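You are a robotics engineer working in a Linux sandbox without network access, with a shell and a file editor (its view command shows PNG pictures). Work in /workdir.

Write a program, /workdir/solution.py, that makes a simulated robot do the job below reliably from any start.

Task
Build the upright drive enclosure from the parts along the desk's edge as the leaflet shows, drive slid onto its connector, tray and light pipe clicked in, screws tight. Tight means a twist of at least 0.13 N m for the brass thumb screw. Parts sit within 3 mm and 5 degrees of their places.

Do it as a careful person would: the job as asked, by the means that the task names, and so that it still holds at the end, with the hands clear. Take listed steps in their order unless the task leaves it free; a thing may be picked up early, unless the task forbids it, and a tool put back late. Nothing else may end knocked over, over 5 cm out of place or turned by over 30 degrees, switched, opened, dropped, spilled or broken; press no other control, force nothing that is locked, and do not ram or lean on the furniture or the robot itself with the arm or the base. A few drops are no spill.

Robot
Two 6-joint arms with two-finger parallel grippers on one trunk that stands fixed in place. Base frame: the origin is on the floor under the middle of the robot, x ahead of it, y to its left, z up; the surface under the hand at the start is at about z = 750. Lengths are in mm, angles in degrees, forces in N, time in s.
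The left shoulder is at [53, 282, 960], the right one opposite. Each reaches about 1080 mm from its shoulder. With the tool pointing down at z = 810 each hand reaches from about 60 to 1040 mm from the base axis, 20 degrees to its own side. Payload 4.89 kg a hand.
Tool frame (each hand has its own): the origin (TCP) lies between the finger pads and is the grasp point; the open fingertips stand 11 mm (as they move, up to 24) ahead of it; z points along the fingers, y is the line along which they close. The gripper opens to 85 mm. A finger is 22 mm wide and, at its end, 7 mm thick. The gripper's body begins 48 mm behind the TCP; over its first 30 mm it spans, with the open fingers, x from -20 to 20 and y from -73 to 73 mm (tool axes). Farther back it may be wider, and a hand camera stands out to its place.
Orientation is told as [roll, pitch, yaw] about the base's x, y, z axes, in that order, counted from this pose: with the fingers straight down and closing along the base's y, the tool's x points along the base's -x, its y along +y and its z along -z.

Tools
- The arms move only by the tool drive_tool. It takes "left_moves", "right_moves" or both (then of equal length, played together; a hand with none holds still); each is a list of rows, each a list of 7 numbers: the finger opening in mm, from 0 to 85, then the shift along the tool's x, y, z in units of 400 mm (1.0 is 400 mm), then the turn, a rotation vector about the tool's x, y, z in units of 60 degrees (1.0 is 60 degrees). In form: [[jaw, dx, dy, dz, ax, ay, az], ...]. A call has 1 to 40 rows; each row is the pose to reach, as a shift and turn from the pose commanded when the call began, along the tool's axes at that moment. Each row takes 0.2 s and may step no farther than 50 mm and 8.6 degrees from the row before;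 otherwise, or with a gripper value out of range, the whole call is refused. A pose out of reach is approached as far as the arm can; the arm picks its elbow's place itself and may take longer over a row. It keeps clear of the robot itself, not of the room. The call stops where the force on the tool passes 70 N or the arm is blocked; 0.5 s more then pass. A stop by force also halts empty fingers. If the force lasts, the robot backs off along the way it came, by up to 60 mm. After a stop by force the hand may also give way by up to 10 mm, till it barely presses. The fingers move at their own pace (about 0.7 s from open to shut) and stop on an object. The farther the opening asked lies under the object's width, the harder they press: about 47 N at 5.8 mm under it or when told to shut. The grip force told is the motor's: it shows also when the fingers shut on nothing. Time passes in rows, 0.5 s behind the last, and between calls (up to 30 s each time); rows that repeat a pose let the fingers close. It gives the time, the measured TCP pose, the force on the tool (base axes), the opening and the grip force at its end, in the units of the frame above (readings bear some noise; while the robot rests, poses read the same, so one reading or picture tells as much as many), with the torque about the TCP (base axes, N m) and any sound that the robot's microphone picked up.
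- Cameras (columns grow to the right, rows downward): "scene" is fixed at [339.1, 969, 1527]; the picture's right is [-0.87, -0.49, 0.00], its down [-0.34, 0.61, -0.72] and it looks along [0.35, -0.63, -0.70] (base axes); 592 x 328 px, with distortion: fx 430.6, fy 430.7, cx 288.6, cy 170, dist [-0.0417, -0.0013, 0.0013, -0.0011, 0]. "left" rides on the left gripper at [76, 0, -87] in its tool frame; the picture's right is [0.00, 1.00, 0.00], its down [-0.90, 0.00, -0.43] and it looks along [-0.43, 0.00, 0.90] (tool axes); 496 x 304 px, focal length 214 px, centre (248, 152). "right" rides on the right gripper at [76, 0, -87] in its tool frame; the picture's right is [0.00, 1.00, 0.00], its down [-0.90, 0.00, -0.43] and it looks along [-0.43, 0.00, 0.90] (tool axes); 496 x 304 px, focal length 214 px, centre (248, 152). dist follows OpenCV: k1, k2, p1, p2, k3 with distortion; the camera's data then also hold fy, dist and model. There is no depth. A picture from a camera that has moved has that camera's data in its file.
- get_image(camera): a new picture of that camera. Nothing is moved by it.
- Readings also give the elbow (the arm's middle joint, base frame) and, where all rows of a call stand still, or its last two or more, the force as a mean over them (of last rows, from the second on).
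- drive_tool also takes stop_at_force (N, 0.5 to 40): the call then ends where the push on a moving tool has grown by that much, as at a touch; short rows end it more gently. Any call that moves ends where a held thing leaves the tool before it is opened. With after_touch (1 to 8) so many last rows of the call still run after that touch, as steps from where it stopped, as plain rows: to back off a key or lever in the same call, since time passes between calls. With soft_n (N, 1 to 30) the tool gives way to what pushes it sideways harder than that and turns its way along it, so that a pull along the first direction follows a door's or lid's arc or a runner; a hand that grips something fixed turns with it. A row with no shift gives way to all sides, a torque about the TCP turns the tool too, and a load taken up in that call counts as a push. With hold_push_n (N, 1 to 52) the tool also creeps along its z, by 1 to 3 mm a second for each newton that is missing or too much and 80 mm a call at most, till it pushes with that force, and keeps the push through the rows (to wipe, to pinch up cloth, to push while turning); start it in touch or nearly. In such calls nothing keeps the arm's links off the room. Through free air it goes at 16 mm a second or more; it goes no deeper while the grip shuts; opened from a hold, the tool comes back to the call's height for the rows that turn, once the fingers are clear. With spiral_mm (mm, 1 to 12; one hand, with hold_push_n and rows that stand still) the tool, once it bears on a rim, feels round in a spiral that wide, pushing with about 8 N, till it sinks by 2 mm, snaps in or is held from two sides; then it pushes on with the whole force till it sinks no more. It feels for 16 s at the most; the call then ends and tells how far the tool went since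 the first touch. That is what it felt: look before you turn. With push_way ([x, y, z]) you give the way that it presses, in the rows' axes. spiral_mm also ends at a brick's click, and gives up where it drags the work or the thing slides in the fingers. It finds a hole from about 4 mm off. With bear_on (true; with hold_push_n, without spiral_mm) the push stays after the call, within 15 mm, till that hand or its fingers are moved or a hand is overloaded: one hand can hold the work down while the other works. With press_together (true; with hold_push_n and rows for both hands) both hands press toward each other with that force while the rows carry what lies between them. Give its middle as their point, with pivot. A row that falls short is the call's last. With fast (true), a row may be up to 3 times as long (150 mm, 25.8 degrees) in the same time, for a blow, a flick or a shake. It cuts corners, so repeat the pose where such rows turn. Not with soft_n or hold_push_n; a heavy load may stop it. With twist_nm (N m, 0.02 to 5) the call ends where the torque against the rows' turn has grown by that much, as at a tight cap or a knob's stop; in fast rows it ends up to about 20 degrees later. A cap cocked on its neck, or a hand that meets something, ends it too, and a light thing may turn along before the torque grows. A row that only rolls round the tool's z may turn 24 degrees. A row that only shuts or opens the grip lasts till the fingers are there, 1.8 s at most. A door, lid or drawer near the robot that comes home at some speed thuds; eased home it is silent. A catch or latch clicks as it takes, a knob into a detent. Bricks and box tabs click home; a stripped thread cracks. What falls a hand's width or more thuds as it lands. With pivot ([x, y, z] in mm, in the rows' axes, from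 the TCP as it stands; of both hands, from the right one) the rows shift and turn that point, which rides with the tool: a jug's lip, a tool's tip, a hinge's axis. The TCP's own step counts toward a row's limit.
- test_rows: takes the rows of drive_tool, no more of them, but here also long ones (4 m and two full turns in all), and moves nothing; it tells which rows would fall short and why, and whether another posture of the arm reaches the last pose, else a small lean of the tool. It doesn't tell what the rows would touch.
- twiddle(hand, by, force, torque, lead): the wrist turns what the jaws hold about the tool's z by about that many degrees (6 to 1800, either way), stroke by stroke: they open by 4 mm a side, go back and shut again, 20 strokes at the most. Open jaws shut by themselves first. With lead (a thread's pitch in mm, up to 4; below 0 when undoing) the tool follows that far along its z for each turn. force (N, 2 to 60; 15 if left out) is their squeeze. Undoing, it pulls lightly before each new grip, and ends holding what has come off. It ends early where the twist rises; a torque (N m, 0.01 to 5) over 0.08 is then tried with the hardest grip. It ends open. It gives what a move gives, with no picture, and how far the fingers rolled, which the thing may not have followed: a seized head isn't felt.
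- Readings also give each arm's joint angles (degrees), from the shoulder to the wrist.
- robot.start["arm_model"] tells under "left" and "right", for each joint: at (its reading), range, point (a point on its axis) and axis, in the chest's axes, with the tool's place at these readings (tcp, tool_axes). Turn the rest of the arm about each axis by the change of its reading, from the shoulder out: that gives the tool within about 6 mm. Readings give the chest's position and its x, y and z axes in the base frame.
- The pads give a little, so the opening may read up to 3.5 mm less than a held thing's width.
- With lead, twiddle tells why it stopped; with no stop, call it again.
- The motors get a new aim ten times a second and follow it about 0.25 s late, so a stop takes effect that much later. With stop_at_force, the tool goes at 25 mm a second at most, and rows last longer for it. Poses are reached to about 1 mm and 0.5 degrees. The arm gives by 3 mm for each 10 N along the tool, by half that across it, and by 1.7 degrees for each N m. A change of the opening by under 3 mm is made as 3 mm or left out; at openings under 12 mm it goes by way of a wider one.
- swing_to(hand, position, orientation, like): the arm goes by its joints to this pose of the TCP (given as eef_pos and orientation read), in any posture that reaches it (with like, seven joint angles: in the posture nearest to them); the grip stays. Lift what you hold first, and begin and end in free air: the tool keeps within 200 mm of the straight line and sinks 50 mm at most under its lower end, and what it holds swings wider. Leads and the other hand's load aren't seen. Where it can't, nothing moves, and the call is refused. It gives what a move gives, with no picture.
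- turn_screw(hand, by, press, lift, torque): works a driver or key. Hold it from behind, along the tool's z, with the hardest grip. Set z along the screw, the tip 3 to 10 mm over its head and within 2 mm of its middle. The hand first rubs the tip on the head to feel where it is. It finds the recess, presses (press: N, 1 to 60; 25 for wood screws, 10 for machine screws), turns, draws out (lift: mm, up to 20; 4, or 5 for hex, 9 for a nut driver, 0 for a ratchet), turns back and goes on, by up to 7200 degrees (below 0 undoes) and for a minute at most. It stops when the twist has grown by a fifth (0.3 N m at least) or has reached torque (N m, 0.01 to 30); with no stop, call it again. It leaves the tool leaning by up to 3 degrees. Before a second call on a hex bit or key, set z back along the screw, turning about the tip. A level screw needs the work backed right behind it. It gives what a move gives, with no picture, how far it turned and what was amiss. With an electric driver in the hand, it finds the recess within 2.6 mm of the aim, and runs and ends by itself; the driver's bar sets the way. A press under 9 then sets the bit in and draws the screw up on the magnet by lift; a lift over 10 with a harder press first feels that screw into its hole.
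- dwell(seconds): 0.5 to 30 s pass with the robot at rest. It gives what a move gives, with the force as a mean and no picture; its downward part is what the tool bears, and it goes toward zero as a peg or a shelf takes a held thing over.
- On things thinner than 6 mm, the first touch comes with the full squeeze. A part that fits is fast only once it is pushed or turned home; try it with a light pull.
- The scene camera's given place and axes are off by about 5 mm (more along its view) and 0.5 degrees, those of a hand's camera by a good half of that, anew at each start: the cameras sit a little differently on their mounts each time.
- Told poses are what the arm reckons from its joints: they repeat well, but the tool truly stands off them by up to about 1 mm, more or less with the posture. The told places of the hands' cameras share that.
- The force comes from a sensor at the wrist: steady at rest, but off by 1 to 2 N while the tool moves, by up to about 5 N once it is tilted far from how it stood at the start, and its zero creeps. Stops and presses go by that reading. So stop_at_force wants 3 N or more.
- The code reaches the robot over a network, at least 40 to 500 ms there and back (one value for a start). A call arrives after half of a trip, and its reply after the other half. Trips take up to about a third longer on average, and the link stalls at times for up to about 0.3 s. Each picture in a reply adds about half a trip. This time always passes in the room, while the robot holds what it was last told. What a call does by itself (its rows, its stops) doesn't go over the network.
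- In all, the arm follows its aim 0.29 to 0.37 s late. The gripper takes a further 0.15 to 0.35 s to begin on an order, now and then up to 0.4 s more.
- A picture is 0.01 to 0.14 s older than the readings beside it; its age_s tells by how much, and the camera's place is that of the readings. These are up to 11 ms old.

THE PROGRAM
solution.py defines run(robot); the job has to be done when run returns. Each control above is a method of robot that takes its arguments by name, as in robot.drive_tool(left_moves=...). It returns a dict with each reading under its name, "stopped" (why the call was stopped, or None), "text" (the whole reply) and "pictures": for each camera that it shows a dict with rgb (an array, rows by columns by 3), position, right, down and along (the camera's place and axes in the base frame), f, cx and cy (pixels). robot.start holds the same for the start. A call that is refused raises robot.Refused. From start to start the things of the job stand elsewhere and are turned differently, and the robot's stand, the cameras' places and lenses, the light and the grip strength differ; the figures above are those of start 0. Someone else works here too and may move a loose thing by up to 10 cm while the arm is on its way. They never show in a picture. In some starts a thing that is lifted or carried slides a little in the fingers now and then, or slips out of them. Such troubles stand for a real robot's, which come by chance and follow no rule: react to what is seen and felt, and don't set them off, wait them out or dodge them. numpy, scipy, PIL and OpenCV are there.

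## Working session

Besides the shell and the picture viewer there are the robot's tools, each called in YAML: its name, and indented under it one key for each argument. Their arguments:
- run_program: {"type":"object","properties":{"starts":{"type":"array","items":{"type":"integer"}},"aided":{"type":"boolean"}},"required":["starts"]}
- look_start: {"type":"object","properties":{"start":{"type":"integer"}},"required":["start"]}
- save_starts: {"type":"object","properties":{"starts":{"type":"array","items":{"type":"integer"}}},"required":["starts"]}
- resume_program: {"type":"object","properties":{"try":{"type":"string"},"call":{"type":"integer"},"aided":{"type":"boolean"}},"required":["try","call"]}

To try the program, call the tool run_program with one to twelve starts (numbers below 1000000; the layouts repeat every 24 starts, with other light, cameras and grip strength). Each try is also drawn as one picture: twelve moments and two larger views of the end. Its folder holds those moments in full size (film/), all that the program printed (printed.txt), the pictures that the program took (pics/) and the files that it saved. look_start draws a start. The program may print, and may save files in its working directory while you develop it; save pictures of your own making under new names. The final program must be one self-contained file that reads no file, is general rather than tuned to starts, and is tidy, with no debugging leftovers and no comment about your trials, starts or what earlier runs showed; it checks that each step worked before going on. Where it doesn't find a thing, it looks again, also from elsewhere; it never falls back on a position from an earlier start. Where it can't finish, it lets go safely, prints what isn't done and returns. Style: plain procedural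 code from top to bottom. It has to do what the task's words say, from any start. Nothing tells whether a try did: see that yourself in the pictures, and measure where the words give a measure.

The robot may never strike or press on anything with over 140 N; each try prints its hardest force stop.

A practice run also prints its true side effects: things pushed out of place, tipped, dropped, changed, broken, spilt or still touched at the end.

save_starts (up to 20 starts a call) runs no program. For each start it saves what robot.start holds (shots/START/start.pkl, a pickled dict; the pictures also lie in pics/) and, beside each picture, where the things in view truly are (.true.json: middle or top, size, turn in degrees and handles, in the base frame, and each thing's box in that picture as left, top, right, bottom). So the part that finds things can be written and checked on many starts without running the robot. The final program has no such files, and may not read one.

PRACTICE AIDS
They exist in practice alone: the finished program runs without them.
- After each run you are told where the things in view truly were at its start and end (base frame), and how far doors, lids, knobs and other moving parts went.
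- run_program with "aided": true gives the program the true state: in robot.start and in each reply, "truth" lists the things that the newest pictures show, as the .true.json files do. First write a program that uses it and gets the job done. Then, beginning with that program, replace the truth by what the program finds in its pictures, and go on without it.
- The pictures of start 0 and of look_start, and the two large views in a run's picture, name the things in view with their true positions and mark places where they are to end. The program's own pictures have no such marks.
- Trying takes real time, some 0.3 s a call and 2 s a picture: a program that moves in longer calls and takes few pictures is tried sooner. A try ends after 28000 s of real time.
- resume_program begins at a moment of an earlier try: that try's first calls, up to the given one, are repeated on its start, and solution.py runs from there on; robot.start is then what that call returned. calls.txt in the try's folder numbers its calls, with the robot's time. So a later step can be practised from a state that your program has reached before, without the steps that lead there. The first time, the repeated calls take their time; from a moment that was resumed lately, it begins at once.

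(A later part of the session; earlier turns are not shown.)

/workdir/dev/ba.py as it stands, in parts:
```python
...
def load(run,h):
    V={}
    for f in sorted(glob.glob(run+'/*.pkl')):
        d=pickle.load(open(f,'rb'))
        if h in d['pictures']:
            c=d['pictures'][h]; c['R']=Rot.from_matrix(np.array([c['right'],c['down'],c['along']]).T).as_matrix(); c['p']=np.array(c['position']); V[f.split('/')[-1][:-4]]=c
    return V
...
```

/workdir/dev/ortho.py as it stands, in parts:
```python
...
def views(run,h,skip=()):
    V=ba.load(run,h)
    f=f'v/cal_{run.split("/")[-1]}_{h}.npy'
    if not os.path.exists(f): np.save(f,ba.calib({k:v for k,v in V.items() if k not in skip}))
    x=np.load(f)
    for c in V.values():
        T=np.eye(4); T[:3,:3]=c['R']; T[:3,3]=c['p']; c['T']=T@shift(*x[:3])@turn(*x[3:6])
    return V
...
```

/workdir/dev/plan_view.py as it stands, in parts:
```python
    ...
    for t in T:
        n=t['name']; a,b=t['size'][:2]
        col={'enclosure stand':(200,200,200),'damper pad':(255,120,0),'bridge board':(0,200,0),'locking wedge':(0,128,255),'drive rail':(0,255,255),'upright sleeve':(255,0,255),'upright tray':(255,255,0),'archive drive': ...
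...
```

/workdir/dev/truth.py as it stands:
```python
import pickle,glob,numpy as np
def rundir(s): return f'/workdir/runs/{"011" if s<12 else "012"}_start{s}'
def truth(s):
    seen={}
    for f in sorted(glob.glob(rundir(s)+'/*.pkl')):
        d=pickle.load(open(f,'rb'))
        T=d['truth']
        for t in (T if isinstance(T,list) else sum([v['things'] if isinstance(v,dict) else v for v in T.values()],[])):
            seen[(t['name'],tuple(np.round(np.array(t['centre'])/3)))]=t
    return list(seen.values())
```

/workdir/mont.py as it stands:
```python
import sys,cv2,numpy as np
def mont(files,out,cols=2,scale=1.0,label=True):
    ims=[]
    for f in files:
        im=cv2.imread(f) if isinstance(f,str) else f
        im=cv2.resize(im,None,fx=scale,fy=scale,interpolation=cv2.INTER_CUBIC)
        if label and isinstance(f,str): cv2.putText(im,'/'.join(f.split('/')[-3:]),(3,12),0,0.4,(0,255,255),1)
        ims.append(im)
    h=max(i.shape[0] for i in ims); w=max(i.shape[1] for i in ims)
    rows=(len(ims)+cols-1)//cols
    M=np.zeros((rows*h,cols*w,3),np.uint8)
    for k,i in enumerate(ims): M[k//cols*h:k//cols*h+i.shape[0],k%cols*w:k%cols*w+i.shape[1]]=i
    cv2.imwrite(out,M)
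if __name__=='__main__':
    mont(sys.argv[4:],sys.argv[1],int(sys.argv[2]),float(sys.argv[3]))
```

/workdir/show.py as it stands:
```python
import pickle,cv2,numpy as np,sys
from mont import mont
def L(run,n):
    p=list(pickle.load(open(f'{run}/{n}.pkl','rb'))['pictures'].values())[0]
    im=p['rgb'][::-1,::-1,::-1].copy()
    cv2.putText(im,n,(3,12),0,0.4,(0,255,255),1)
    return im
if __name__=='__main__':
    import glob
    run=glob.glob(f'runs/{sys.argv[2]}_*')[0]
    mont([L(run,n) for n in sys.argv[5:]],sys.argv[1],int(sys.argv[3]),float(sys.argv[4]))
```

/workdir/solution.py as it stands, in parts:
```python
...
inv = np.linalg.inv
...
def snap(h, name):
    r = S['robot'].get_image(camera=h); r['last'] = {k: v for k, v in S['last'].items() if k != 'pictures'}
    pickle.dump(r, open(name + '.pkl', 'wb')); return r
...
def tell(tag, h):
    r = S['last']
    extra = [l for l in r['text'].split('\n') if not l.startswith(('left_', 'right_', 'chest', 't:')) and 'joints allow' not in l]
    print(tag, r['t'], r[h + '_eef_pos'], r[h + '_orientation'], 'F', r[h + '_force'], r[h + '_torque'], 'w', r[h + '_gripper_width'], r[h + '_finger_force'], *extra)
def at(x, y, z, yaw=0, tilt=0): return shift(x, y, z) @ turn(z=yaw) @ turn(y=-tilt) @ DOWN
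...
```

View /workdir/v/a.png

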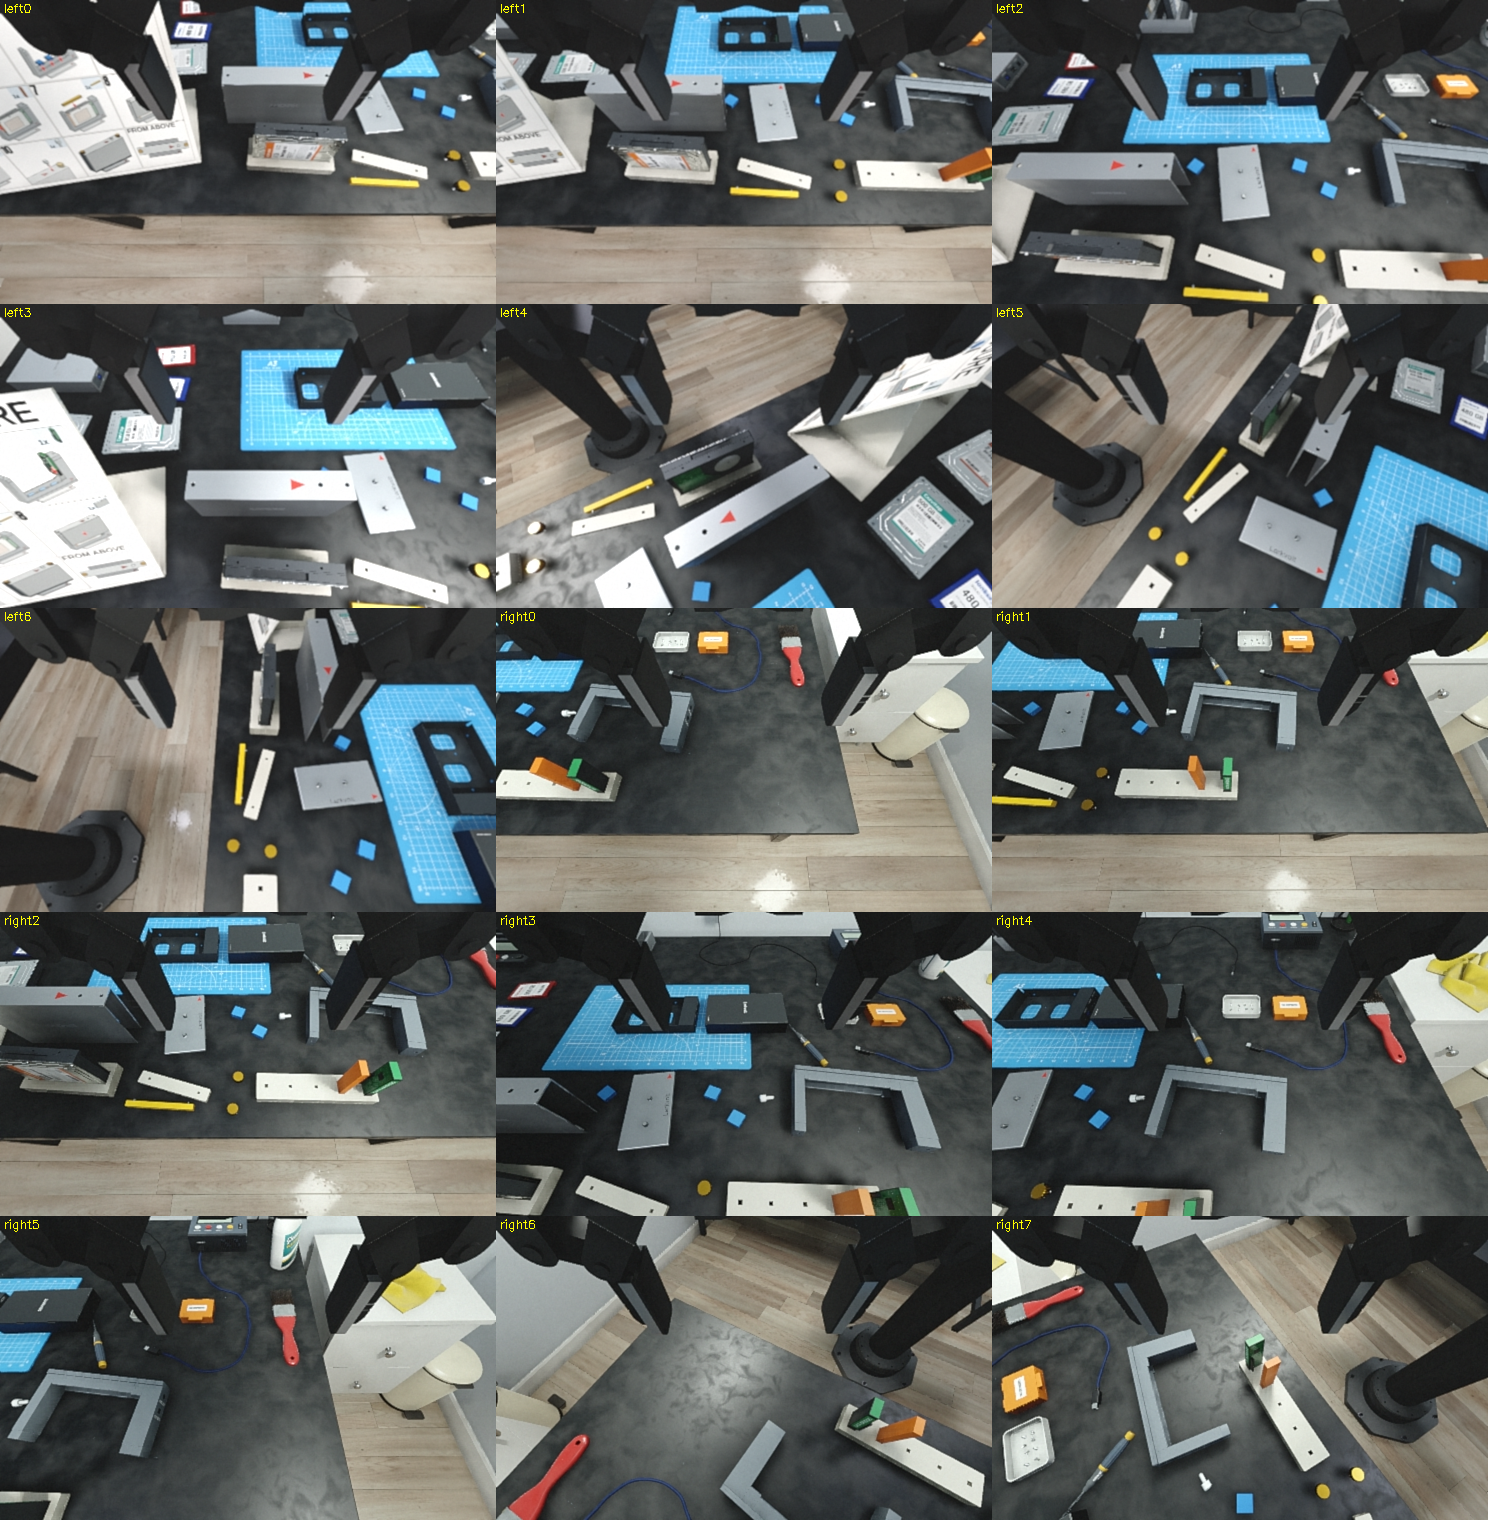

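```bash
cd /workdir && sed -i "s/        n=t\['name'\]; a,b=t\['size'\]\[:2\]/        if 'size' not in t: print(s,t); continue\n        n=t['name']; a,b=t['size'][:2]/" dev/plan_view.py && python3 dev/plan_view.py 2>&1 | tail -32 | cut -c1-220
```

```text
18 {'name': 'usb cord', 'centre': [1099.0, -518.0, 754.0], 'corners': [[1332.0, -450.0, 770.0], [989.0, -401.0, 756.0], [964.0, -557.0, 752.0], [1332.0, -450.0, 770.0]], 'top_z': 770.0}
18 {'name': 'screw box lid', 'centre': [1108.0, -465.0, 769.0], 'handles': [[1077.0, -465.0, 769.0]], 'moves': 'turns', 'axis': [0.0, 1.0, 0.0], 'pivot': [1139.0, -465.0, 768.0], 'now': -0.0, 'shut_open': [0.0, 150.0]}
19 {'name': 'screw box lid', 'centre': [1058.0, -565.0, 769.0], 'handles': [[1027.0, -565.0, 769.0]], 'moves': 'turns', 'axis': [0.0, 1.0, 0.0], 'pivot': [1089.0, -565.0, 768.0], 'now': -0.0, 'shut_open': [0.0, 150.0]}
20 {'name': 'screw box lid', 'centre': [1108.0, -515.0, 769.0], 'handles': [[1077.0, -515.0, 769.0]], 'moves': 'turns', 'axis': [0.0, 1.0, 0.0], 'pivot': [1139.0, -515.0, 768.0], 'now': -0.0, 'shut_open': [0.0, 150.0]}
20 {'name': 'usb cord', 'centre': [1098.0, -569.0, 754.0], 'corners': [[1331.0, -500.0, 770.0], [989.0, -451.0, 756.0], [964.0, -607.0, 752.0], [1331.0, -500.0, 770.0]], 'top_z': 770.0}
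23 {'name': 'screw box lid', 'centre': [1158.0, -515.0, 769.0], 'handles': [[1127.0, -515.0, 769.0]], 'moves': 'turns', 'axis': [0.0, 1.0, 0.0], 'pivot': [1189.0, -515.0, 768.0], 'now': -0.0, 'shut_open': [0.0, 150.0]}
23 {'name': 'usb cord', 'centre': [1148.0, -569.0, 754.0], 'corners': [[1381.0, -500.0, 770.0], [1039.0, -451.0, 756.0], [1014.0, -607.0, 752.0], [1381.0, -500.0, 770.0]], 'top_z': 770.0}
0 26 {'damper pad': 3, 'brass thumb screw': 2}
1 24 {'damper pad': 3, 'brass thumb screw': 2}
2 27 {'damper pad': 3, 'brass thumb screw': 2}
3 23 {'damper pad': 3, 'brass thumb screw': 2}
4 27 {'damper pad': 3, 'brass thumb screw': 2}
5 22 {'damper pad': 3, 'brass thumb screw': 2, 'hard drive': 2}
6 23 {'damper pad': 3, 'brass thumb screw': 2, 'hard drive': 2}
7 27 {'damper pad': 3, 'brass thumb screw': 2}
8 23 {'damper pad': 3, 'brass thumb screw': 2}
9 27 {'damper pad': 3, 'brass thumb screw': 2}
10 25 {'damper pad': 3, 'brass thumb screw': 2}
11 25 {'damper pad': 3, 'brass thumb screw': 2}
12 25 {'damper pad': 3, 'brass thumb screw': 2}
13 22 {'damper pad': 3, 'brass thumb screw': 2}
14 23 {'damper pad': 3, 'brass thumb screw': 2}
15 24 {'damper pad': 3, 'brass thumb screw': 2}
16 25 {'damper pad': 3, 'brass thumb screw': 2}
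17 20 {'damper pad': 3, 'brass thumb screw': 2}
18 27 {'damper pad': 3, 'brass thumb screw': 2}
19 25 {'damper pad': 3, 'brass thumb screw': 2}
20 23 {'damper pad': 3, 'brass thumb screw': 2}
21 21 {'damper pad': 3, 'brass thumb screw': 2, 'hard drive': 2}
22 22 {'damper pad': 3, 'brass thumb screw': 2, 'hard drive': 2}
23 24 {'damper pad': 3, 'brass thumb screw': 2}
{'drive rail', 'damper pad', 'enclosure sleeve', 'square usb plug', 'screw dish', 'archive drive holder', 'archive drive', 'upright sleeve', 'enclosure stand', 'enclosure parts holder', 'enclosure leaflet', 'screwdriver'
```

View /workdir/v/a.png

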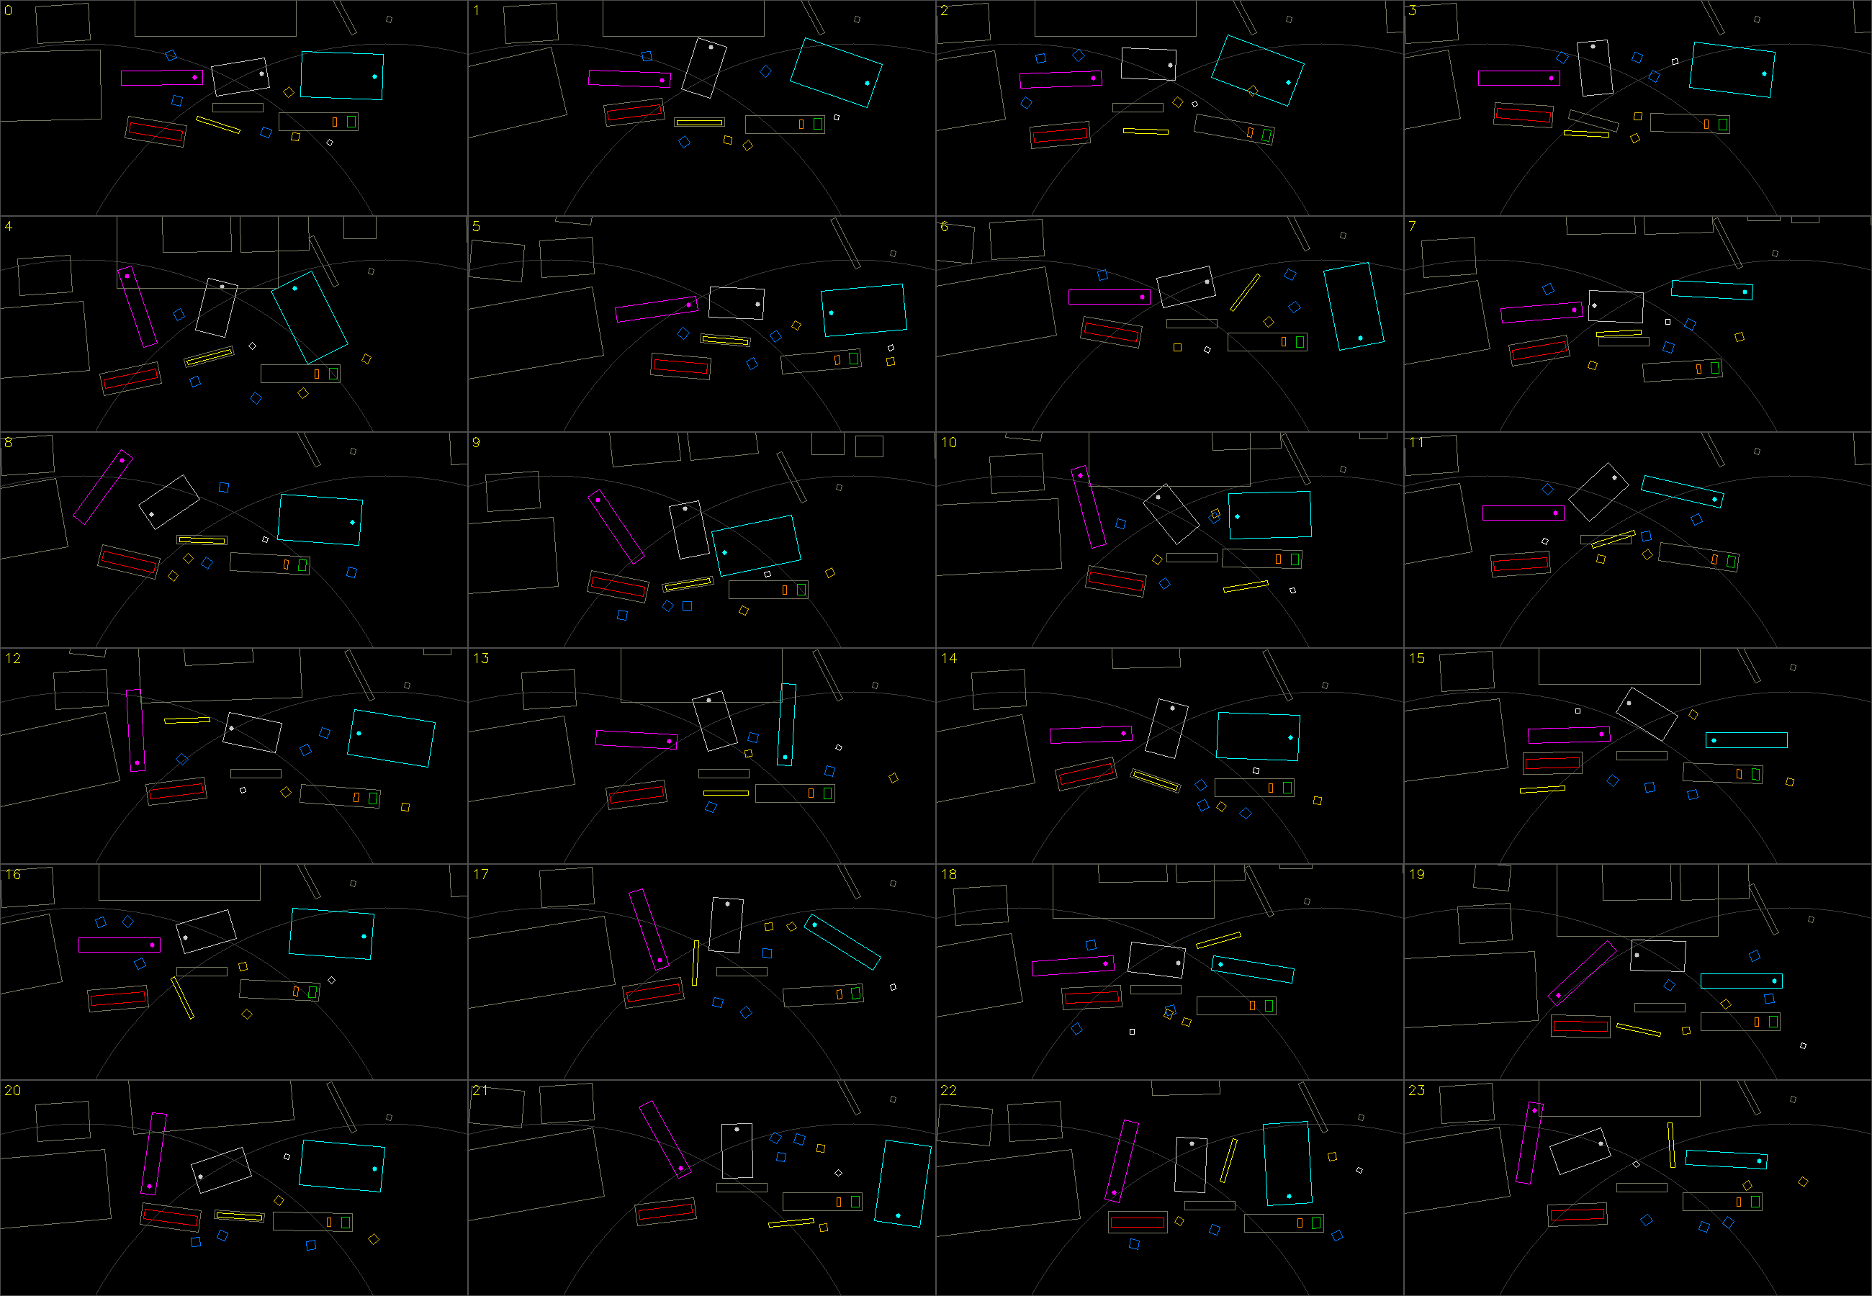

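```bash
cd /workdir && ls -la dev && python3 -c "
import pickle
A=pickle.load(open('dev/truth.pkl','rb'))
print(sorted(set(t['name'] for s in A for t in A[s])))
for t in A[2]: print({k:v for k,v in t.items() if k!='box'})
"
```

```text
total 148
drwxr-xr-x 2 agent agent  4096 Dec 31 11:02 .
drwxr-xr-x 8 agent agent  4096 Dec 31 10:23 ..
-rw-r--r-- 1 agent agent  2180 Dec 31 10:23 ba.py
-rw-r--r-- 1 agent agent  1967 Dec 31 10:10 base.py
-rw-r--r-- 1 agent agent  3849 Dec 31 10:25 kin0.py
-rw-r--r-- 1 agent agent  1277 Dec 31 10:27 ortho.py
-rw-r--r-- 1 agent agent  1857 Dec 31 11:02 plan_view.py
-rw-r--r-- 1 agent agent  1517 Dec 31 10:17 sr.py
-rw-r--r-- 1 agent agent   561 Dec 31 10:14 t1.py
-rw-r--r-- 1 agent agent  2041 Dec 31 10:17 t2.py
-rw-r--r-- 1 agent agent  1645 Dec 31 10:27 t3.py
-rw-r--r-- 1 agent agent   571 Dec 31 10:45 t4.py
-rw-r--r-- 1 agent agent   650 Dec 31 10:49 t5.py
-rw-r--r-- 1 agent agent 90708 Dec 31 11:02 truth.pkl
-rw-r--r-- 1 agent agent   465 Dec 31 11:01 truth.py
['archive drive', 'archive drive holder', 'brass thumb screw', 'bridge board', 'cutting mat', 'damper pad', 'drive rail', 'enclosure leaflet', 'enclosure parts holder', 'enclosure sleeve', 'enclosure stand', 'enclosure tray', 'hard drive', 'light pipe', 'locking wedge', 'paint brush', 'rail holder', 'screw box', 'screw box lid', 'screw dish', 'screwdriver', 'solid state drive', 'square usb plug', 'upright sleeve', 'upright tray', 'usb cord']
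{'name': 'enclosure stand', 'centre': [922.0, 59.0, 758.0], 'size': [150.0, 84.0, 17.0], 'yaw': -92.0, 'tilt': 0, 'foot_top_z': [750.0, 767.0]}
{'name': 'damper pad', 'centre': [814.0, 399.0, 755.0], 'size': [24.0, 24.0, 10.0], 'yaw': 52.0, 'tilt': 0, 'foot_top_z': [750.0, 760.0]}
{'name': 'bridge board', 'centre': [724.0, -268.0, 802.0], 'size': [30.0, 96.0, 21.0], 'yaw': -10.0, 'tilt': 87, 'foot_top_z': [754.0, 851.0]}
{'name': 'locking wedge', 'centre': [732.0, -223.0, 806.0], 'size': [11.0, 24.0, 104.0], 'yaw': -100.0, 'tilt': 0, 'foot_top_z': [754.0, 858.0]}
{'name': 'drive rail', 'centre': [735.0, 67.0, 757.0], 'size': [124.0, 12.0, 14.0], 'yaw': 89.0, 'tilt': 0, 'foot_top_z': [750.0, 764.0]}
{'name': 'upright sleeve', 'centre': [879.0, 303.0, 810.0], 'size': [226.0, 40.0, 120.0], 'yaw': -88.0, 'tilt': 0, 'foot_top_z': [750.0, 870.0]}
{'name': 'upright tray', 'centre': [904.0, -244.0, 769.0], 'size': [226.0, 41.0, 126.0], 'yaw': -111.0, 'tilt': 92, 'foot_top_z': [746.0, 791.0]}
{'name': 'archive drive', 'centre': [724.0, 305.0, 805.0], 'size': [26.0, 102.0, 147.0], 'yaw': 5.0, 'tilt': 90, 'foot_top_z': [754.0, 856.0]}
{'name': 'brass thumb screw', 'centre': [816.0, -22.0, 761.0], 'size': [20.0, 20.0, 23.0], 'yaw': 137.0, 'tilt': 0, 'foot_top_z': [750.0, 773.0]}
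{'name': 'brass thumb screw', 'centre': [848.0, -230.0, 761.0], 'size': [20.0, 20.0, 23.0], 'yaw': -53.0, 'tilt': 0, 'foot_top_z': [750.0, 773.0]}
{'name': 'light pipe', 'centre': [811.0, -69.0, 756.0], 'size': [13.0, 13.0, 26.0], 'yaw': 31.0, 'tilt': 90, 'foot_top_z': [750.0, 763.0]}
{'name': 'archive drive holder', 'centre': [725.0, 305.0, 761.0], 'size': [164.0, 60.0, 22.0], 'yaw': -85.0, 'tilt': 0, 'foot_top_z': [750.0, 772.0]}
{'name': 'enclosure leaflet', 'centre': [831.0, 680.0, 883.0], 'size': [420.0, 193.0, 265.0], 'yaw': -81.0, 'tilt': 0, 'foot_top_z': [750.0, 1015.0]}
{'name': 'rail holder', 'centre': [802.0, 90.0, 755.0], 'size': [140.0, 24.0, 10.0], 'yaw': -90.0, 'tilt': 0, 'foot_top_z': [750.0, 760.0]}
{'name': 'enclosure parts holder', 'centre': [740.0, -179.0, 760.0], 'size': [220.0, 50.0, 20.0], 'yaw': -100.0, 'tilt': 0, 'foot_top_z': [750.0, 770.0]}
{'name': 'enclosure tray', 'centre': [1153.0, 153.0, 769.0], 'size': [189.0, 106.0, 31.0], 'yaw': -89.0, 'tilt': 0, 'foot_top_z': [753.0, 784.0]}
{'name': 'cutting mat', 'centre': [1149.0, 151.0, 751.0], 'size': [449.0, 300.0, 3.0], 'yaw': -90.0, 'tilt': 0, 'foot_top_z': [750.0, 753.0]}
{'name': 'damper pad', 'centre': [938.0, 359.0, 755.0], 'size': [24.0, 24.0, 10.0], 'yaw': 99.0, 'tilt': 0, 'foot_top_z': [750.0, 760.0]}
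{'name': 'damper pad', 'centre': [946.0, 254.0, 755.0], 'size': [24.0, 24.0, 10.0], 'yaw': -141.0, 'tilt': 0, 'foot_top_z': [750.0, 760.0]}
{'name': 'hard drive', 'centre': [1035.0, 575.0, 763.0], 'size': [147.0, 102.0, 26.0], 'yaw': -86.0, 'tilt': 0, 'foot_top_z': [750.0, 776.0]}
{'name': 'screwdriver', 'centre': [1074.0, -199.0, 757.0], 'size': [152.0, 15.0, 15.0], 'yaw': -153.0, 'tilt': 15, 'foot_top_z': [748.0, 767.0]}
{'name': 'enclosure sleeve', 'centre': [1157.0, -63.0, 771.0], 'size': [190.0, 110.0, 36.0], 'yaw': -88.0, 'tilt': 0, 'foot_top_z': [753.0, 789.0]}
{'name': 'square usb plug', 'centre': [1046.0, -331.0, 756.0], 'size': [13.0, 12.0, 41.0], 'yaw': 160.0, 'tilt': 90, 'foot_top_z': [750.0, 762.0]}
{'name': 'screw box lid', 'centre': [1158.0, -415.0, 769.0], 'handles': [[1127.0, -415.0, 769.0]], 'moves': 'turns', 'axis': [0.0, 1.0, 0.0], 'pivot': [1189.0, -415.0, 768.0], 'now': -0.0, 'shut_open': [0.0, 150.0]}
{'name': 'screw dish', 'centre': [1170.0, -300.0, 756.0], 'size': [90.0, 64.0, 13.0], 'yaw': -90.0, 'tilt': 0, 'foot_top_z': [750.0, 763.0]}
{'name': 'paint brush', 'centre': [1120.0, -625.0, 758.0], 'size': [220.0, 51.0, 17.0], 'yaw': 2.0, 'tilt': 0, 'foot_top_z': [750.0, 767.0], 'handles': [[1056.0, -627.0, 758.0]]}
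{'name': 'usb cord', 'centre': [1148.0, -469.0, 754.0], 'corners': [[1382.0, -400.0, 770.0], [1039.0, -351.0, 756.0], [1014.0, -507.0, 752.0], [1382.0, -400.0, 770.0]], 'top_z': 770.0}
```

```bash
cd /workdir && python3 -c "
from show import *
import numpy as np
ims=[np.clip(L('runs/007_start19',n)*1.4,0,255).astype(np.uint8) for n in ('tray_top','tray_top2','tray_fl','tray_fr')]
mont(ims,'v/a.png',2,2.0)
"
```

```text
(no output)
```

View /workdir/v/a.png

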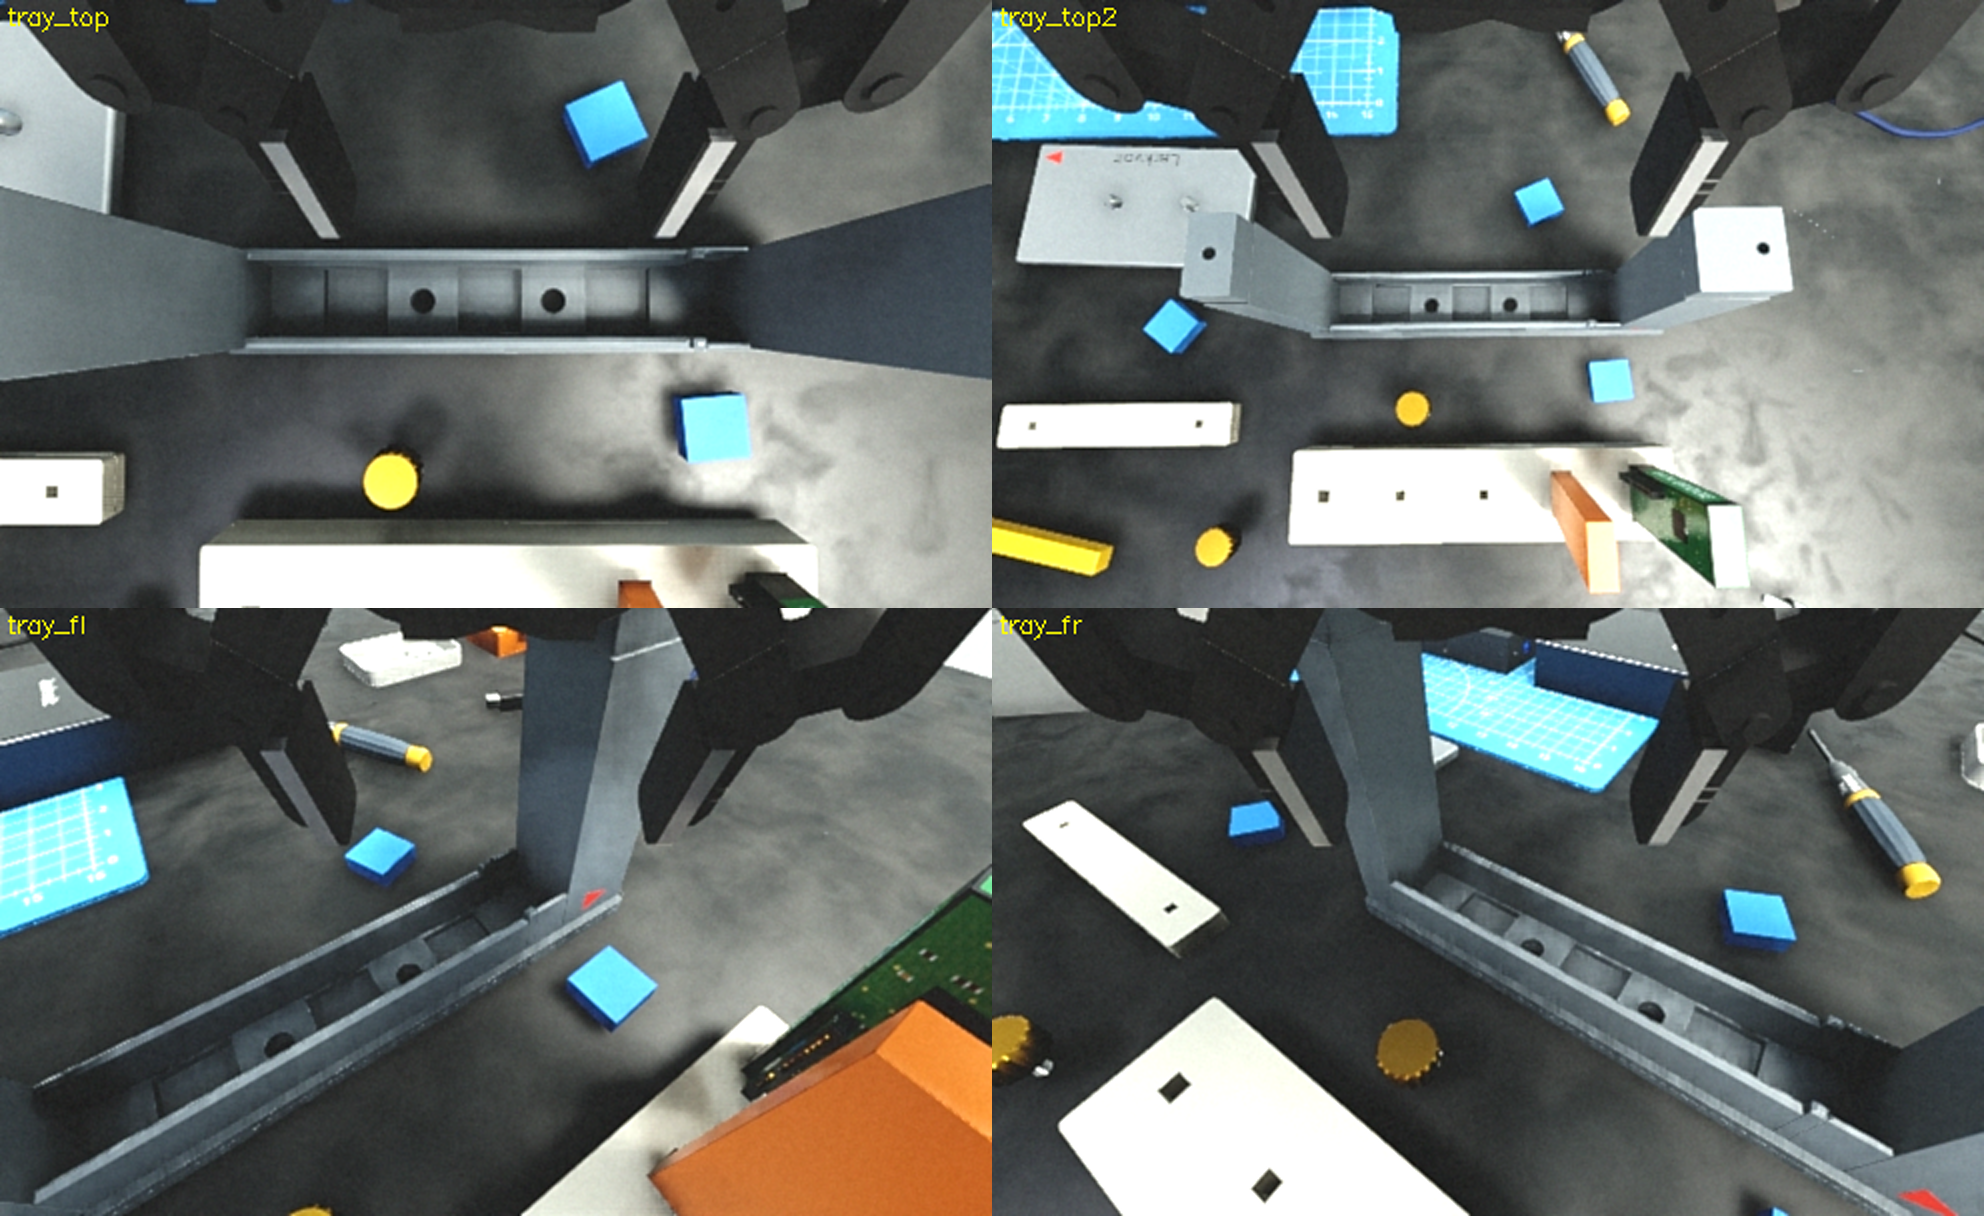

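```bash
mkdir -p /workdir/dev/src && cd /workdir && cat > dev/src/10_geometry.py <<'E'
"""Builds the upright drive enclosure with two arms, guided by the hand cameras.

Lengths are in mm, angles in degrees and forces in N. A pose is a 4 x 4 matrix,
a shape is a union of convex solids, and a body is a pair of shape and pose.
"""
import functools
import itertools
from types import SimpleNamespace

import cv2
import numpy as np
from numpy.linalg import inv, norm
from scipy.optimize import least_squares
from scipy.spatial import ConvexHull
from scipy.spatial.transform import Rotation


# ---------------------------------------------------------------- geometry

def shift(x=0, y=0, z=0):
    pose = np.eye(4)
    pose[:3, 3] = x, y, z
    return pose


def turn(x=0, y=0, z=0):
    """The pose that turns by this rotation vector."""
    pose = np.eye(4)
    pose[:3, :3] = cv2.Rodrigues(np.radians([x, y, z], dtype=float))[0]
    return pose


def turn_of(pose):
    return Rotation.from_matrix(pose[:3, :3]).as_rotvec(degrees=True)


def nudge(step):
    """The pose made of a shift and a rotation vector, given as six numbers."""
    return shift(*step[:3]) @ turn(*step[3:])


def step_of(pose):
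    return np.r_[pose[:3, 3], turn_of(pose)]


def carry(pose, points):
    return points @ pose[:3, :3].T + pose[:3, 3]


def unit(vectors):
    return vectors / (norm(vectors, axis=-1, keepdims=True) + 1e-9)


def box(xs, ys, zs):
    """The corners of a box; a single number stands for a width about zero."""
    spans = [span if np.ndim(span) else (-span / 2, span / 2) for span in (xs, ys, zs)]
    return np.array(list(itertools.product(*spans)), float)


def ring(diameter, z, x=0, y=0, sides=16):
    angles = np.arange(sides) * 2 * np.pi / sides
    return np.c_[x + diameter / 2 * np.cos(angles), y + diameter / 2 * np.sin(angles), np.full(sides, z)]


def rod(diameter, zs, x=0, y=0, sides=16):
    return np.vstack([ring(diameter, z, x, y, sides) for z in zs])


def both_sides(*solids):
    return [corners * (1, side, 1) for corners in solids for side in (1, -1)]


def make_shape(*solids, marks=(), spacing=2.5):
    """The faces of convex solids, and points along their edges and along loops drawn on them."""
    planes, edges = [], []
    for corners in solids:
        hull = ConvexHull(corners)
        planes.append(np.unique(hull.equations.round(5) + 0.0, axis=0))
        for face, corner in np.ndindex(hull.neighbors.shape):
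            other = hull.neighbors[face, corner]
            normals = hull.equations[[face, other], :3]
            if face < other and normals[0] @ normals[1] < 0.999:
                edges.append([*corners[np.delete(hull.simplices[face], corner)], *normals])
    for loop in marks:
        normal = unit(np.cross(loop[1] - loop[0], loop[2] - loop[1]))
        edges += [[a, b, normal, normal] for a, b in zip(loop, np.roll(loop, -1, axis=0))]
    edges = np.array(edges)
    counts = np.ceil(norm(edges[:, 1] - edges[:, 0], axis=1) / spacing).astype(int)
    share = np.concatenate([(np.arange(count) + 0.5) / count for count in counts])[:, None]
    start, end, first, second = np.repeat(edges, counts, axis=0).transpose(1, 0, 2)
    corners = np.vstack(solids)
    middle = (corners.min(axis=0) + corners.max(axis=0)) / 2
    shape = SimpleNamespace(solids=solids, corners=corners, middle=middle, planes=np.vstack(planes),
                            radius=norm(corners - middle, axis=1).max(),
                            firsts=np.cumsum([0] + [len(faces) for faces in planes[:-1]]))
    points = start + share * (end - start)
    bend = (first * second).sum(axis=1)
    across, left, right = (distance(shape, points + 0.1 * way) > 0
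                           for way in (first + second, first - second, second - first))
    real = (across & (bend > 0.999)) | (across & left & right) | (~across & (left != right))
    shape.points, shape.along = points[real], unit(end - start)[real]
    shape.normals = np.stack([first, second])[:, real]
    shape.rounded = ((bend > 0.85) & (bend < 0.999))[real]
    return shape


def distance(shape, points):
    """How far points, in the shape's own frame, lie outside it at least."""
    heights = shape.planes[:, :3] @ points.T + shape.planes[:, 3:]
    return np.maximum.reduceat(heights, shape.firsts).min(axis=0)


def gap(bodies, others, enough=12):
    """The least distance between two groups of bodies, told up to `enough`."""
    least = enough
    for one, other in itertools.product(bodies, others):
        (a, a_pose), (b, b_pose) = one, other
        if norm(carry(a_pose, a.middle) - carry(b_pose, b.middle)) > a.radius + b.radius + least:
            continue
        for (a, a_pose), (b, b_pose) in (one, other), (other, one):
            points = carry(inv(b_pose) @ a_pose, a.points)
            near = (abs(points - b.middle) < b.corners.max(axis=0) - b.middle + enough).all(axis=1)
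            if near.any():
                least = min(least, distance(b, points[near]).min())
    return least


def screened(body, eye, points, margin):
    """Which points the body, grown by the margin, hides from the eye."""
    shape, pose = body
    planes = shape.planes @ inv(pose)
    near = (planes[:, :3] @ eye + planes[:, 3] - margin)[:, None]
    far = planes[:, :3] @ points.T + planes[:, 3:] - margin
    crossing = near / (near - far + 1e-9)
    enter = np.where(near > 0, np.where(far > 0, 2, crossing), 0)
    leave = np.where((near <= 0) & (far > 0), crossing, 1)
    return (np.maximum.reduceat(enter, shape.firsts) < np.minimum.reduceat(leave, shape.firsts)).any(axis=0)


E
cat > dev/src/20_models.py <<'E'
# ---------------------------------------------------------------- the parts

# Each part's frame is parallel to the tray's once it is fitted: x toward the thick post, z up.
SHAPES = {
    'stand': make_shape(box(150, 84, (0, 8)), rod(8, (8, 17), -24.5), rod(8, (8, 17), 24.5)),
    'tray': make_shape(
        box(226, 41, (0, 6)), box(226, 35, (6, 13)),
        box((-113, -95), 35, (13, 111)), box((79, 113), 35, (13, 111)),
        box((-113, -95), 33, (111, 126)), box((79, 113), 33, (111, 126)),
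        *both_sides(box((-95, 64), (14, 17.5), (13, 27)), box((64, 79), (15.5, 17.5), (13, 27))),
        marks=[ring(5, 126, -104), ring(5, 126, 104), ring(9, 13, -35), ring(9, 13, 14)]),
    'pad': make_shape(box(24, 24, (0, 10)), spacing=1.5),
    'board': make_shape(box(14, 30, (0, 96))),
    'drive': make_shape(box(147, 26, (0, 101.6))),
    'wedge': make_shape(box(11, 24, (0, 104))),
    'rail': make_shape(box(124, 12, (0, 10)), rod(3, (-4, 0), -50.8), rod(3, (-4, 0), 50.8)),
    'sleeve': make_shape(box(226, 40, (118, 120)), *both_sides(box(226, (18, 20), (0, 118)))),
    'screw': make_shape(rod(20, (0, 12), sides=24), rod(4, (-11, 0)), spacing=1.5),
    'pipe': make_shape(rod(13, (0, 11)), rod(6, (-15, 0)), spacing=1.2),
    'rail holder': make_shape(box(140, 24, (0, 10))),
    'parts holder': make_shape(box(220, 50, (0, 20))),
    'drive holder': make_shape(box(164, 60, (0, 22))),
}


# ---------------------------------------------------------------- the robot's shape

SIDES = {'left': 1, 'right': -1}
DOWN = turn(y=180)
CAMERA = shift(76, 0, -87) @ turn(y=-25.5) @ turn(z=90)
PALM = make_shape(rod(86, (-200, -76), sides=8), carry(CAMERA, box(46, 46, (-30, 2))),
                  box((30, 95), 40, (-150, -105)), spacing=8)


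def fingertip(opening):
    """How far the fingertips stand ahead of the TCP."""
    return np.sqrt(57.5 ** 2 - (opening / 2 - 5.6) ** 2) - 33


@functools.lru_cache(maxsize=None)
def fingers(opening):
    y, z = opening / 2, fingertip(opening)
    back = [(y + 8, z - 6), (y + 13, z - 17), (y + 15, z - 38), (y + 8, z - 38)]
    links = [(y + 1, z - 38), (y + 15, z - 38), (y + 31, z - 47), (63 + y / 7, -64 - y / 2), (63, -92), (5, -80)]
    return make_shape(*both_sides(box(22, (y, y + 8), (z - 38, z)),
                                  np.array([(x, *corner) for x in (-8, 8) for corner in back]),
                                  np.array([(x, *corner) for x in (-20, 20) for corner in links])), spacing=4)


def hand_bodies(tool, opening):
    return [(fingers(round(opening)), tool), (PALM, tool)]


E
cat > dev/src/30_fit.py <<'E'
# ---------------------------------------------------------------- fitting shapes to pictures

def project(view, points):
    """Pixels and depths of points of the base frame."""
    local = carry(inv(view.pose), points)
    return view.f * local[..., :2] / np.maximum(local[..., 2:], 1) + view.centre, local[..., 2]


def colours_at(image, pixels):
    return cv2.remap(image, pixels.astype(np.float32), None, cv2.INTER_CUBIC, borderMode=cv2.BORDER_REPLICATE)


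def in_sight(view, points, screens):
    """Which points lie within the picture with none of the screens before them."""
    pixels, depth = project(view, points)
    seen = (depth > 25) & (abs(pixels - view.centre) < view.centre - 3).all(axis=1)
    for body in screens:
        if seen.any():
            seen[seen] = ~screened(body, view.pose[:3, 3], points[seen], 0.8)
    return seen


def visible_edges(body, view, screens):
    shape, pose = body
    eye = view.pose[:3, 3]
    points = carry(pose, shape.points)
    facing = (shape.normals * (carry(inv(pose), eye) - shape.points)).sum(axis=2) > 0
    seen = np.where(shape.rounded, facing[0] != facing[1], facing[0] | facing[1])
    seen[seen] = ~screened(body, eye, points[seen], -0.05)
    seen[seen] = in_sight(view, points[seen], screens)
    return points[seen], shape.along[seen] @ pose[:3, :3].T


def edge_cues(view, points, along, frame, reach):
    """Seeks the picture's edges within `reach` pixels across the expected ones.

    Gives how a small step in the frame moves each expected edge, and the offsets and weights of the edges found.
    """
    pixels, _ = project(view, points)
    tangent = project(view, points + along)[0] - pixels
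    stretch = np.minimum(1, 1.5 * norm(tangent, axis=1, keepdims=True))
    tangent = unit(tangent)
    normal = tangent[:, ::-1] * (1, -1)
    slopes = [((project(view, carry(frame @ nudge(step) @ inv(frame), points))[0] - pixels) * normal).sum(axis=1)
              for step in 0.01 * np.eye(6)]
    offsets = np.arange(-reach - 1.5, reach + 1.6, 0.5)
    line = pixels[:, None] + offsets[:, None] * normal[:, None]
    image = 16 * np.sqrt(view.rgb.astype(np.float32) + 10)
    strips = np.array([colours_at(image, line + aside * tangent[:, None]) for aside in (-1.2, 0, 1.2)])
    profile = strips.mean(axis=0)
    rise = norm(profile[:, 3:] - profile[:, :-3], axis=2)
    skew = norm(strips[2] - strips[0], axis=2)[:, 2:-3]
    before, here, after = rise[:, :-2], rise[:, 1:-1], rise[:, 2:]
    contrast = np.maximum(0, here - 0.6 * skew - 3) * ((here > before) & (here >= after))
    strongest = cv2.dilate(here, np.ones((1, 11)))
    weights = stretch * contrast / (contrast + 8) * np.minimum(1, 2.5 * here / (strongest + 1e-6)) ** 2
    places = offsets[2:-3] + 0.25 + 0.25 * (after - before) / np.maximum(2 * here - before - after, 1e-6)
    best = np.argsort(-weights, axis=1)[:, :2 + int(reach) // 3]
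    return (100 * np.array(slopes).T, np.take_along_axis(places, best, axis=1).clip(-99, 99),
            np.take_along_axis(weights, best, axis=1))


def fit(bodies, views, frame, spread, screens=()):
    """Finds the rigid motion, within about `spread` in the frame's axes, that lays the bodies on the pictures' edges.

    Gives the motion, the share of their edges that the pictures bear out, and how many edge points were in sight.
    """
    spread = np.array(spread, float)
    total, match = np.zeros(6), 0.0
    for widths in (2.5, 2, 1.5, 1, 1, 0.7), (1.2, 0.8, 0.6), (0.6, 0.5, 0.5):
        motion = frame @ nudge(total) @ inv(frame)
        moved = [(shape, motion @ pose) for shape, pose in bodies]
        wide = widths[0] > 2
        depth = min(norm(carry(moved[0][1], moved[0][0].middle) - view.pose[:3, 3]) for view in views)
        reach = int(np.clip(2.5 * spread[:3].max() * views[0].f / depth + 3, 4, 18)) if wide else 3
        cues = []
        for view, body in itertools.product(views, moved):
            others = [*view.hand, *screens, *(other for other in moved if other is not body)]
            points, along = visible_edges(body, view, others)
            if len(points):
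                cues.append(edge_cues(view, points, along, motion @ frame, reach))
        count = sum(len(cue[0]) for cue in cues)
        if count < 12:
            return np.eye(4), 0.0, count
        every = 1 + count // 500 if wide else 1
        slopes, places, weights = (np.vstack(part)[::every] for part in zip(*cues))
        steps = np.random.default_rng(0).normal(size=(60 if wide else 1, 6)) * spread
        steps[0] = 0
        for width in widths:
            misses = places - (steps @ slopes.T)[..., None]
            pulls = weights * np.exp(-0.5 * (misses / width) ** 2)
            miss = np.take_along_axis(misses, pulls.argmax(axis=2)[..., None], axis=2)[..., 0]
            pull = pulls.max(axis=2)
            stiffness = (slopes.T * pull[:, None]) @ slopes + np.diag(spread ** -2)
            force = (pull * miss) @ slopes - (total + steps) / spread ** 2
            steps = steps + np.linalg.solve(stiffness, force[..., None])[..., 0]
        best = np.argmax(pull.mean(axis=1) - 0.002 * (((total + steps) / spread) ** 2).sum(axis=1))
        total, match = step_of(nudge(total) @ nudge(steps[best])), pull[best].mean()
    return frame @ nudge(total) @ inv(frame), match, count


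E
cat > dev/build.sh <<'E'
#!/bin/bash
# build.sh [extra files] -> dev/lib.py (sources only) and solution.py (sources + extras)
cd /workdir; cat dev/src/*.py > dev/lib.py; cat dev/src/*.py "$@" > solution.py
E
chmod +x dev/build.sh
cat > dev/dv.py <<'E'
import os; os.environ['OPENBLAS_NUM_THREADS']='1'
import sys,pickle,glob,time; sys.path[:0]=['/workdir/dev','/workdir']
open('/workdir/dev/lib.py','w').write(''.join(open(f).read() for f in sorted(glob.glob('/workdir/dev/src/*.py'))))
import lib
from lib import *
from mont import mont
np.set_printoptions(precision=2,suppress=True,linewidth=220)
cv2.setNumThreads(1)
def rundir(s): return f'/workdir/runs/{"011" if s<12 else "012"}_start{s}'
TRUTH=pickle.load(open('/workdir/dev/truth.pkl','rb'))
def load_view(f,mount=None):
    d=pickle.load(open(f,'rb')); (h,c),=d['pictures'].items(); r=d['last']
    T=shift(*c['position']); T[:3,:3]=Rotation.from_matrix(np.array([c['right'],c['down'],c['along']]).T).as_matrix()
    tool=T@inv(lib.CAMERA); w=r[h+'_gripper_width']
    return SimpleNamespace(rgb=c['rgb'],told=T,pose=T@mount[h] if mount else T,f=c['f'],centre=np.array([c['cx'],c['cy']])-0.5,hand=hand_bodies(tool,w)[:1],tool=tool,w=w,side=h,name=f.split('/')[-1][:-4],last=r,truth=d.get('truth'))
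def overlay(view,bodies,K=4,screens=(),pad=12,gain=1.3,size=None,centre=None):
    P=[project(view,visible_edges(b,view,[*view.hand,*screens,*(o for o in bodies if o is not b)])[0])[0] for b in bodies]
    P=np.vstack(P)
    if not len(P): return None
    lo=np.maximum(P.min(0)-pad,0).astype(int); hi=np.minimum(P.max(0)+pad,(496,304)).astype(int)
    if centre is not None:
        c=project(view,np.array(centre,float))[0]; lo=np.maximum(c-pad,0).astype(int); hi=np.minimum(c+pad,(496,304)).astype(int)
        if (hi-lo).min()<5: return None
    if size: K=min(size[0]/(hi-lo)[0],size[1]/(hi-lo)[1])
    im=cv2.resize(np.clip(view.rgb[lo[1]:hi[1],lo[0]:hi[0],::-1]*float(gain),0,255).astype(np.uint8),None,fx=K,fy=K,interpolation=cv2.INTER_CUBIC)
    for p in P: cv2.circle(im,tuple(np.round(((p-lo+0.5)*K-0.5)*8).astype(int)),8,(255,0,255),-1,cv2.LINE_AA,3)
    im=im[::-1,::-1].copy(); cv2.putText(im,getattr(view,'name',''),(3,12),0,0.45,(0,255,255),1)
    return im
E
cat > /tmp/a.py <<'E'
from dv import *
M=[]
for s in range(24):
  for f in glob.glob(rundir(s)+'/*.pkl'):
    v=load_view(f); r=v.last; h=v.side; a,b,c=r[h+'_orientation']
    T=shift(*r[h+'_eef_pos'])@turn(z=c)@turn(y=b)@turn(x=a)@DOWN
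    M.append(np.r_[step_of(inv(T@CAMERA)@v.told),(inv(T)@v.told)[:3,3],v.f,v.w])
M=np.array(M); np.set_printoptions(precision=3); print(M.mean(0),M.std(0),np.median(M,0),abs(M-np.median(M,0)).max(0),np.unique(M[:,-1]),sep='\n')
E
PYTHONPATH=dev python3 /tmp/a.py
```

```text
Traceback (most recent call last):
  File "/tmp/a.py", line 1, in <module>
    from dv import *
  File "/workdir/dev/dv.py", line 4, in <module>
    import lib
  File "/workdir/dev/lib.py", line 10, in <module>
    import cv2
ModuleNotFoundError: No module named 'cv2'
```

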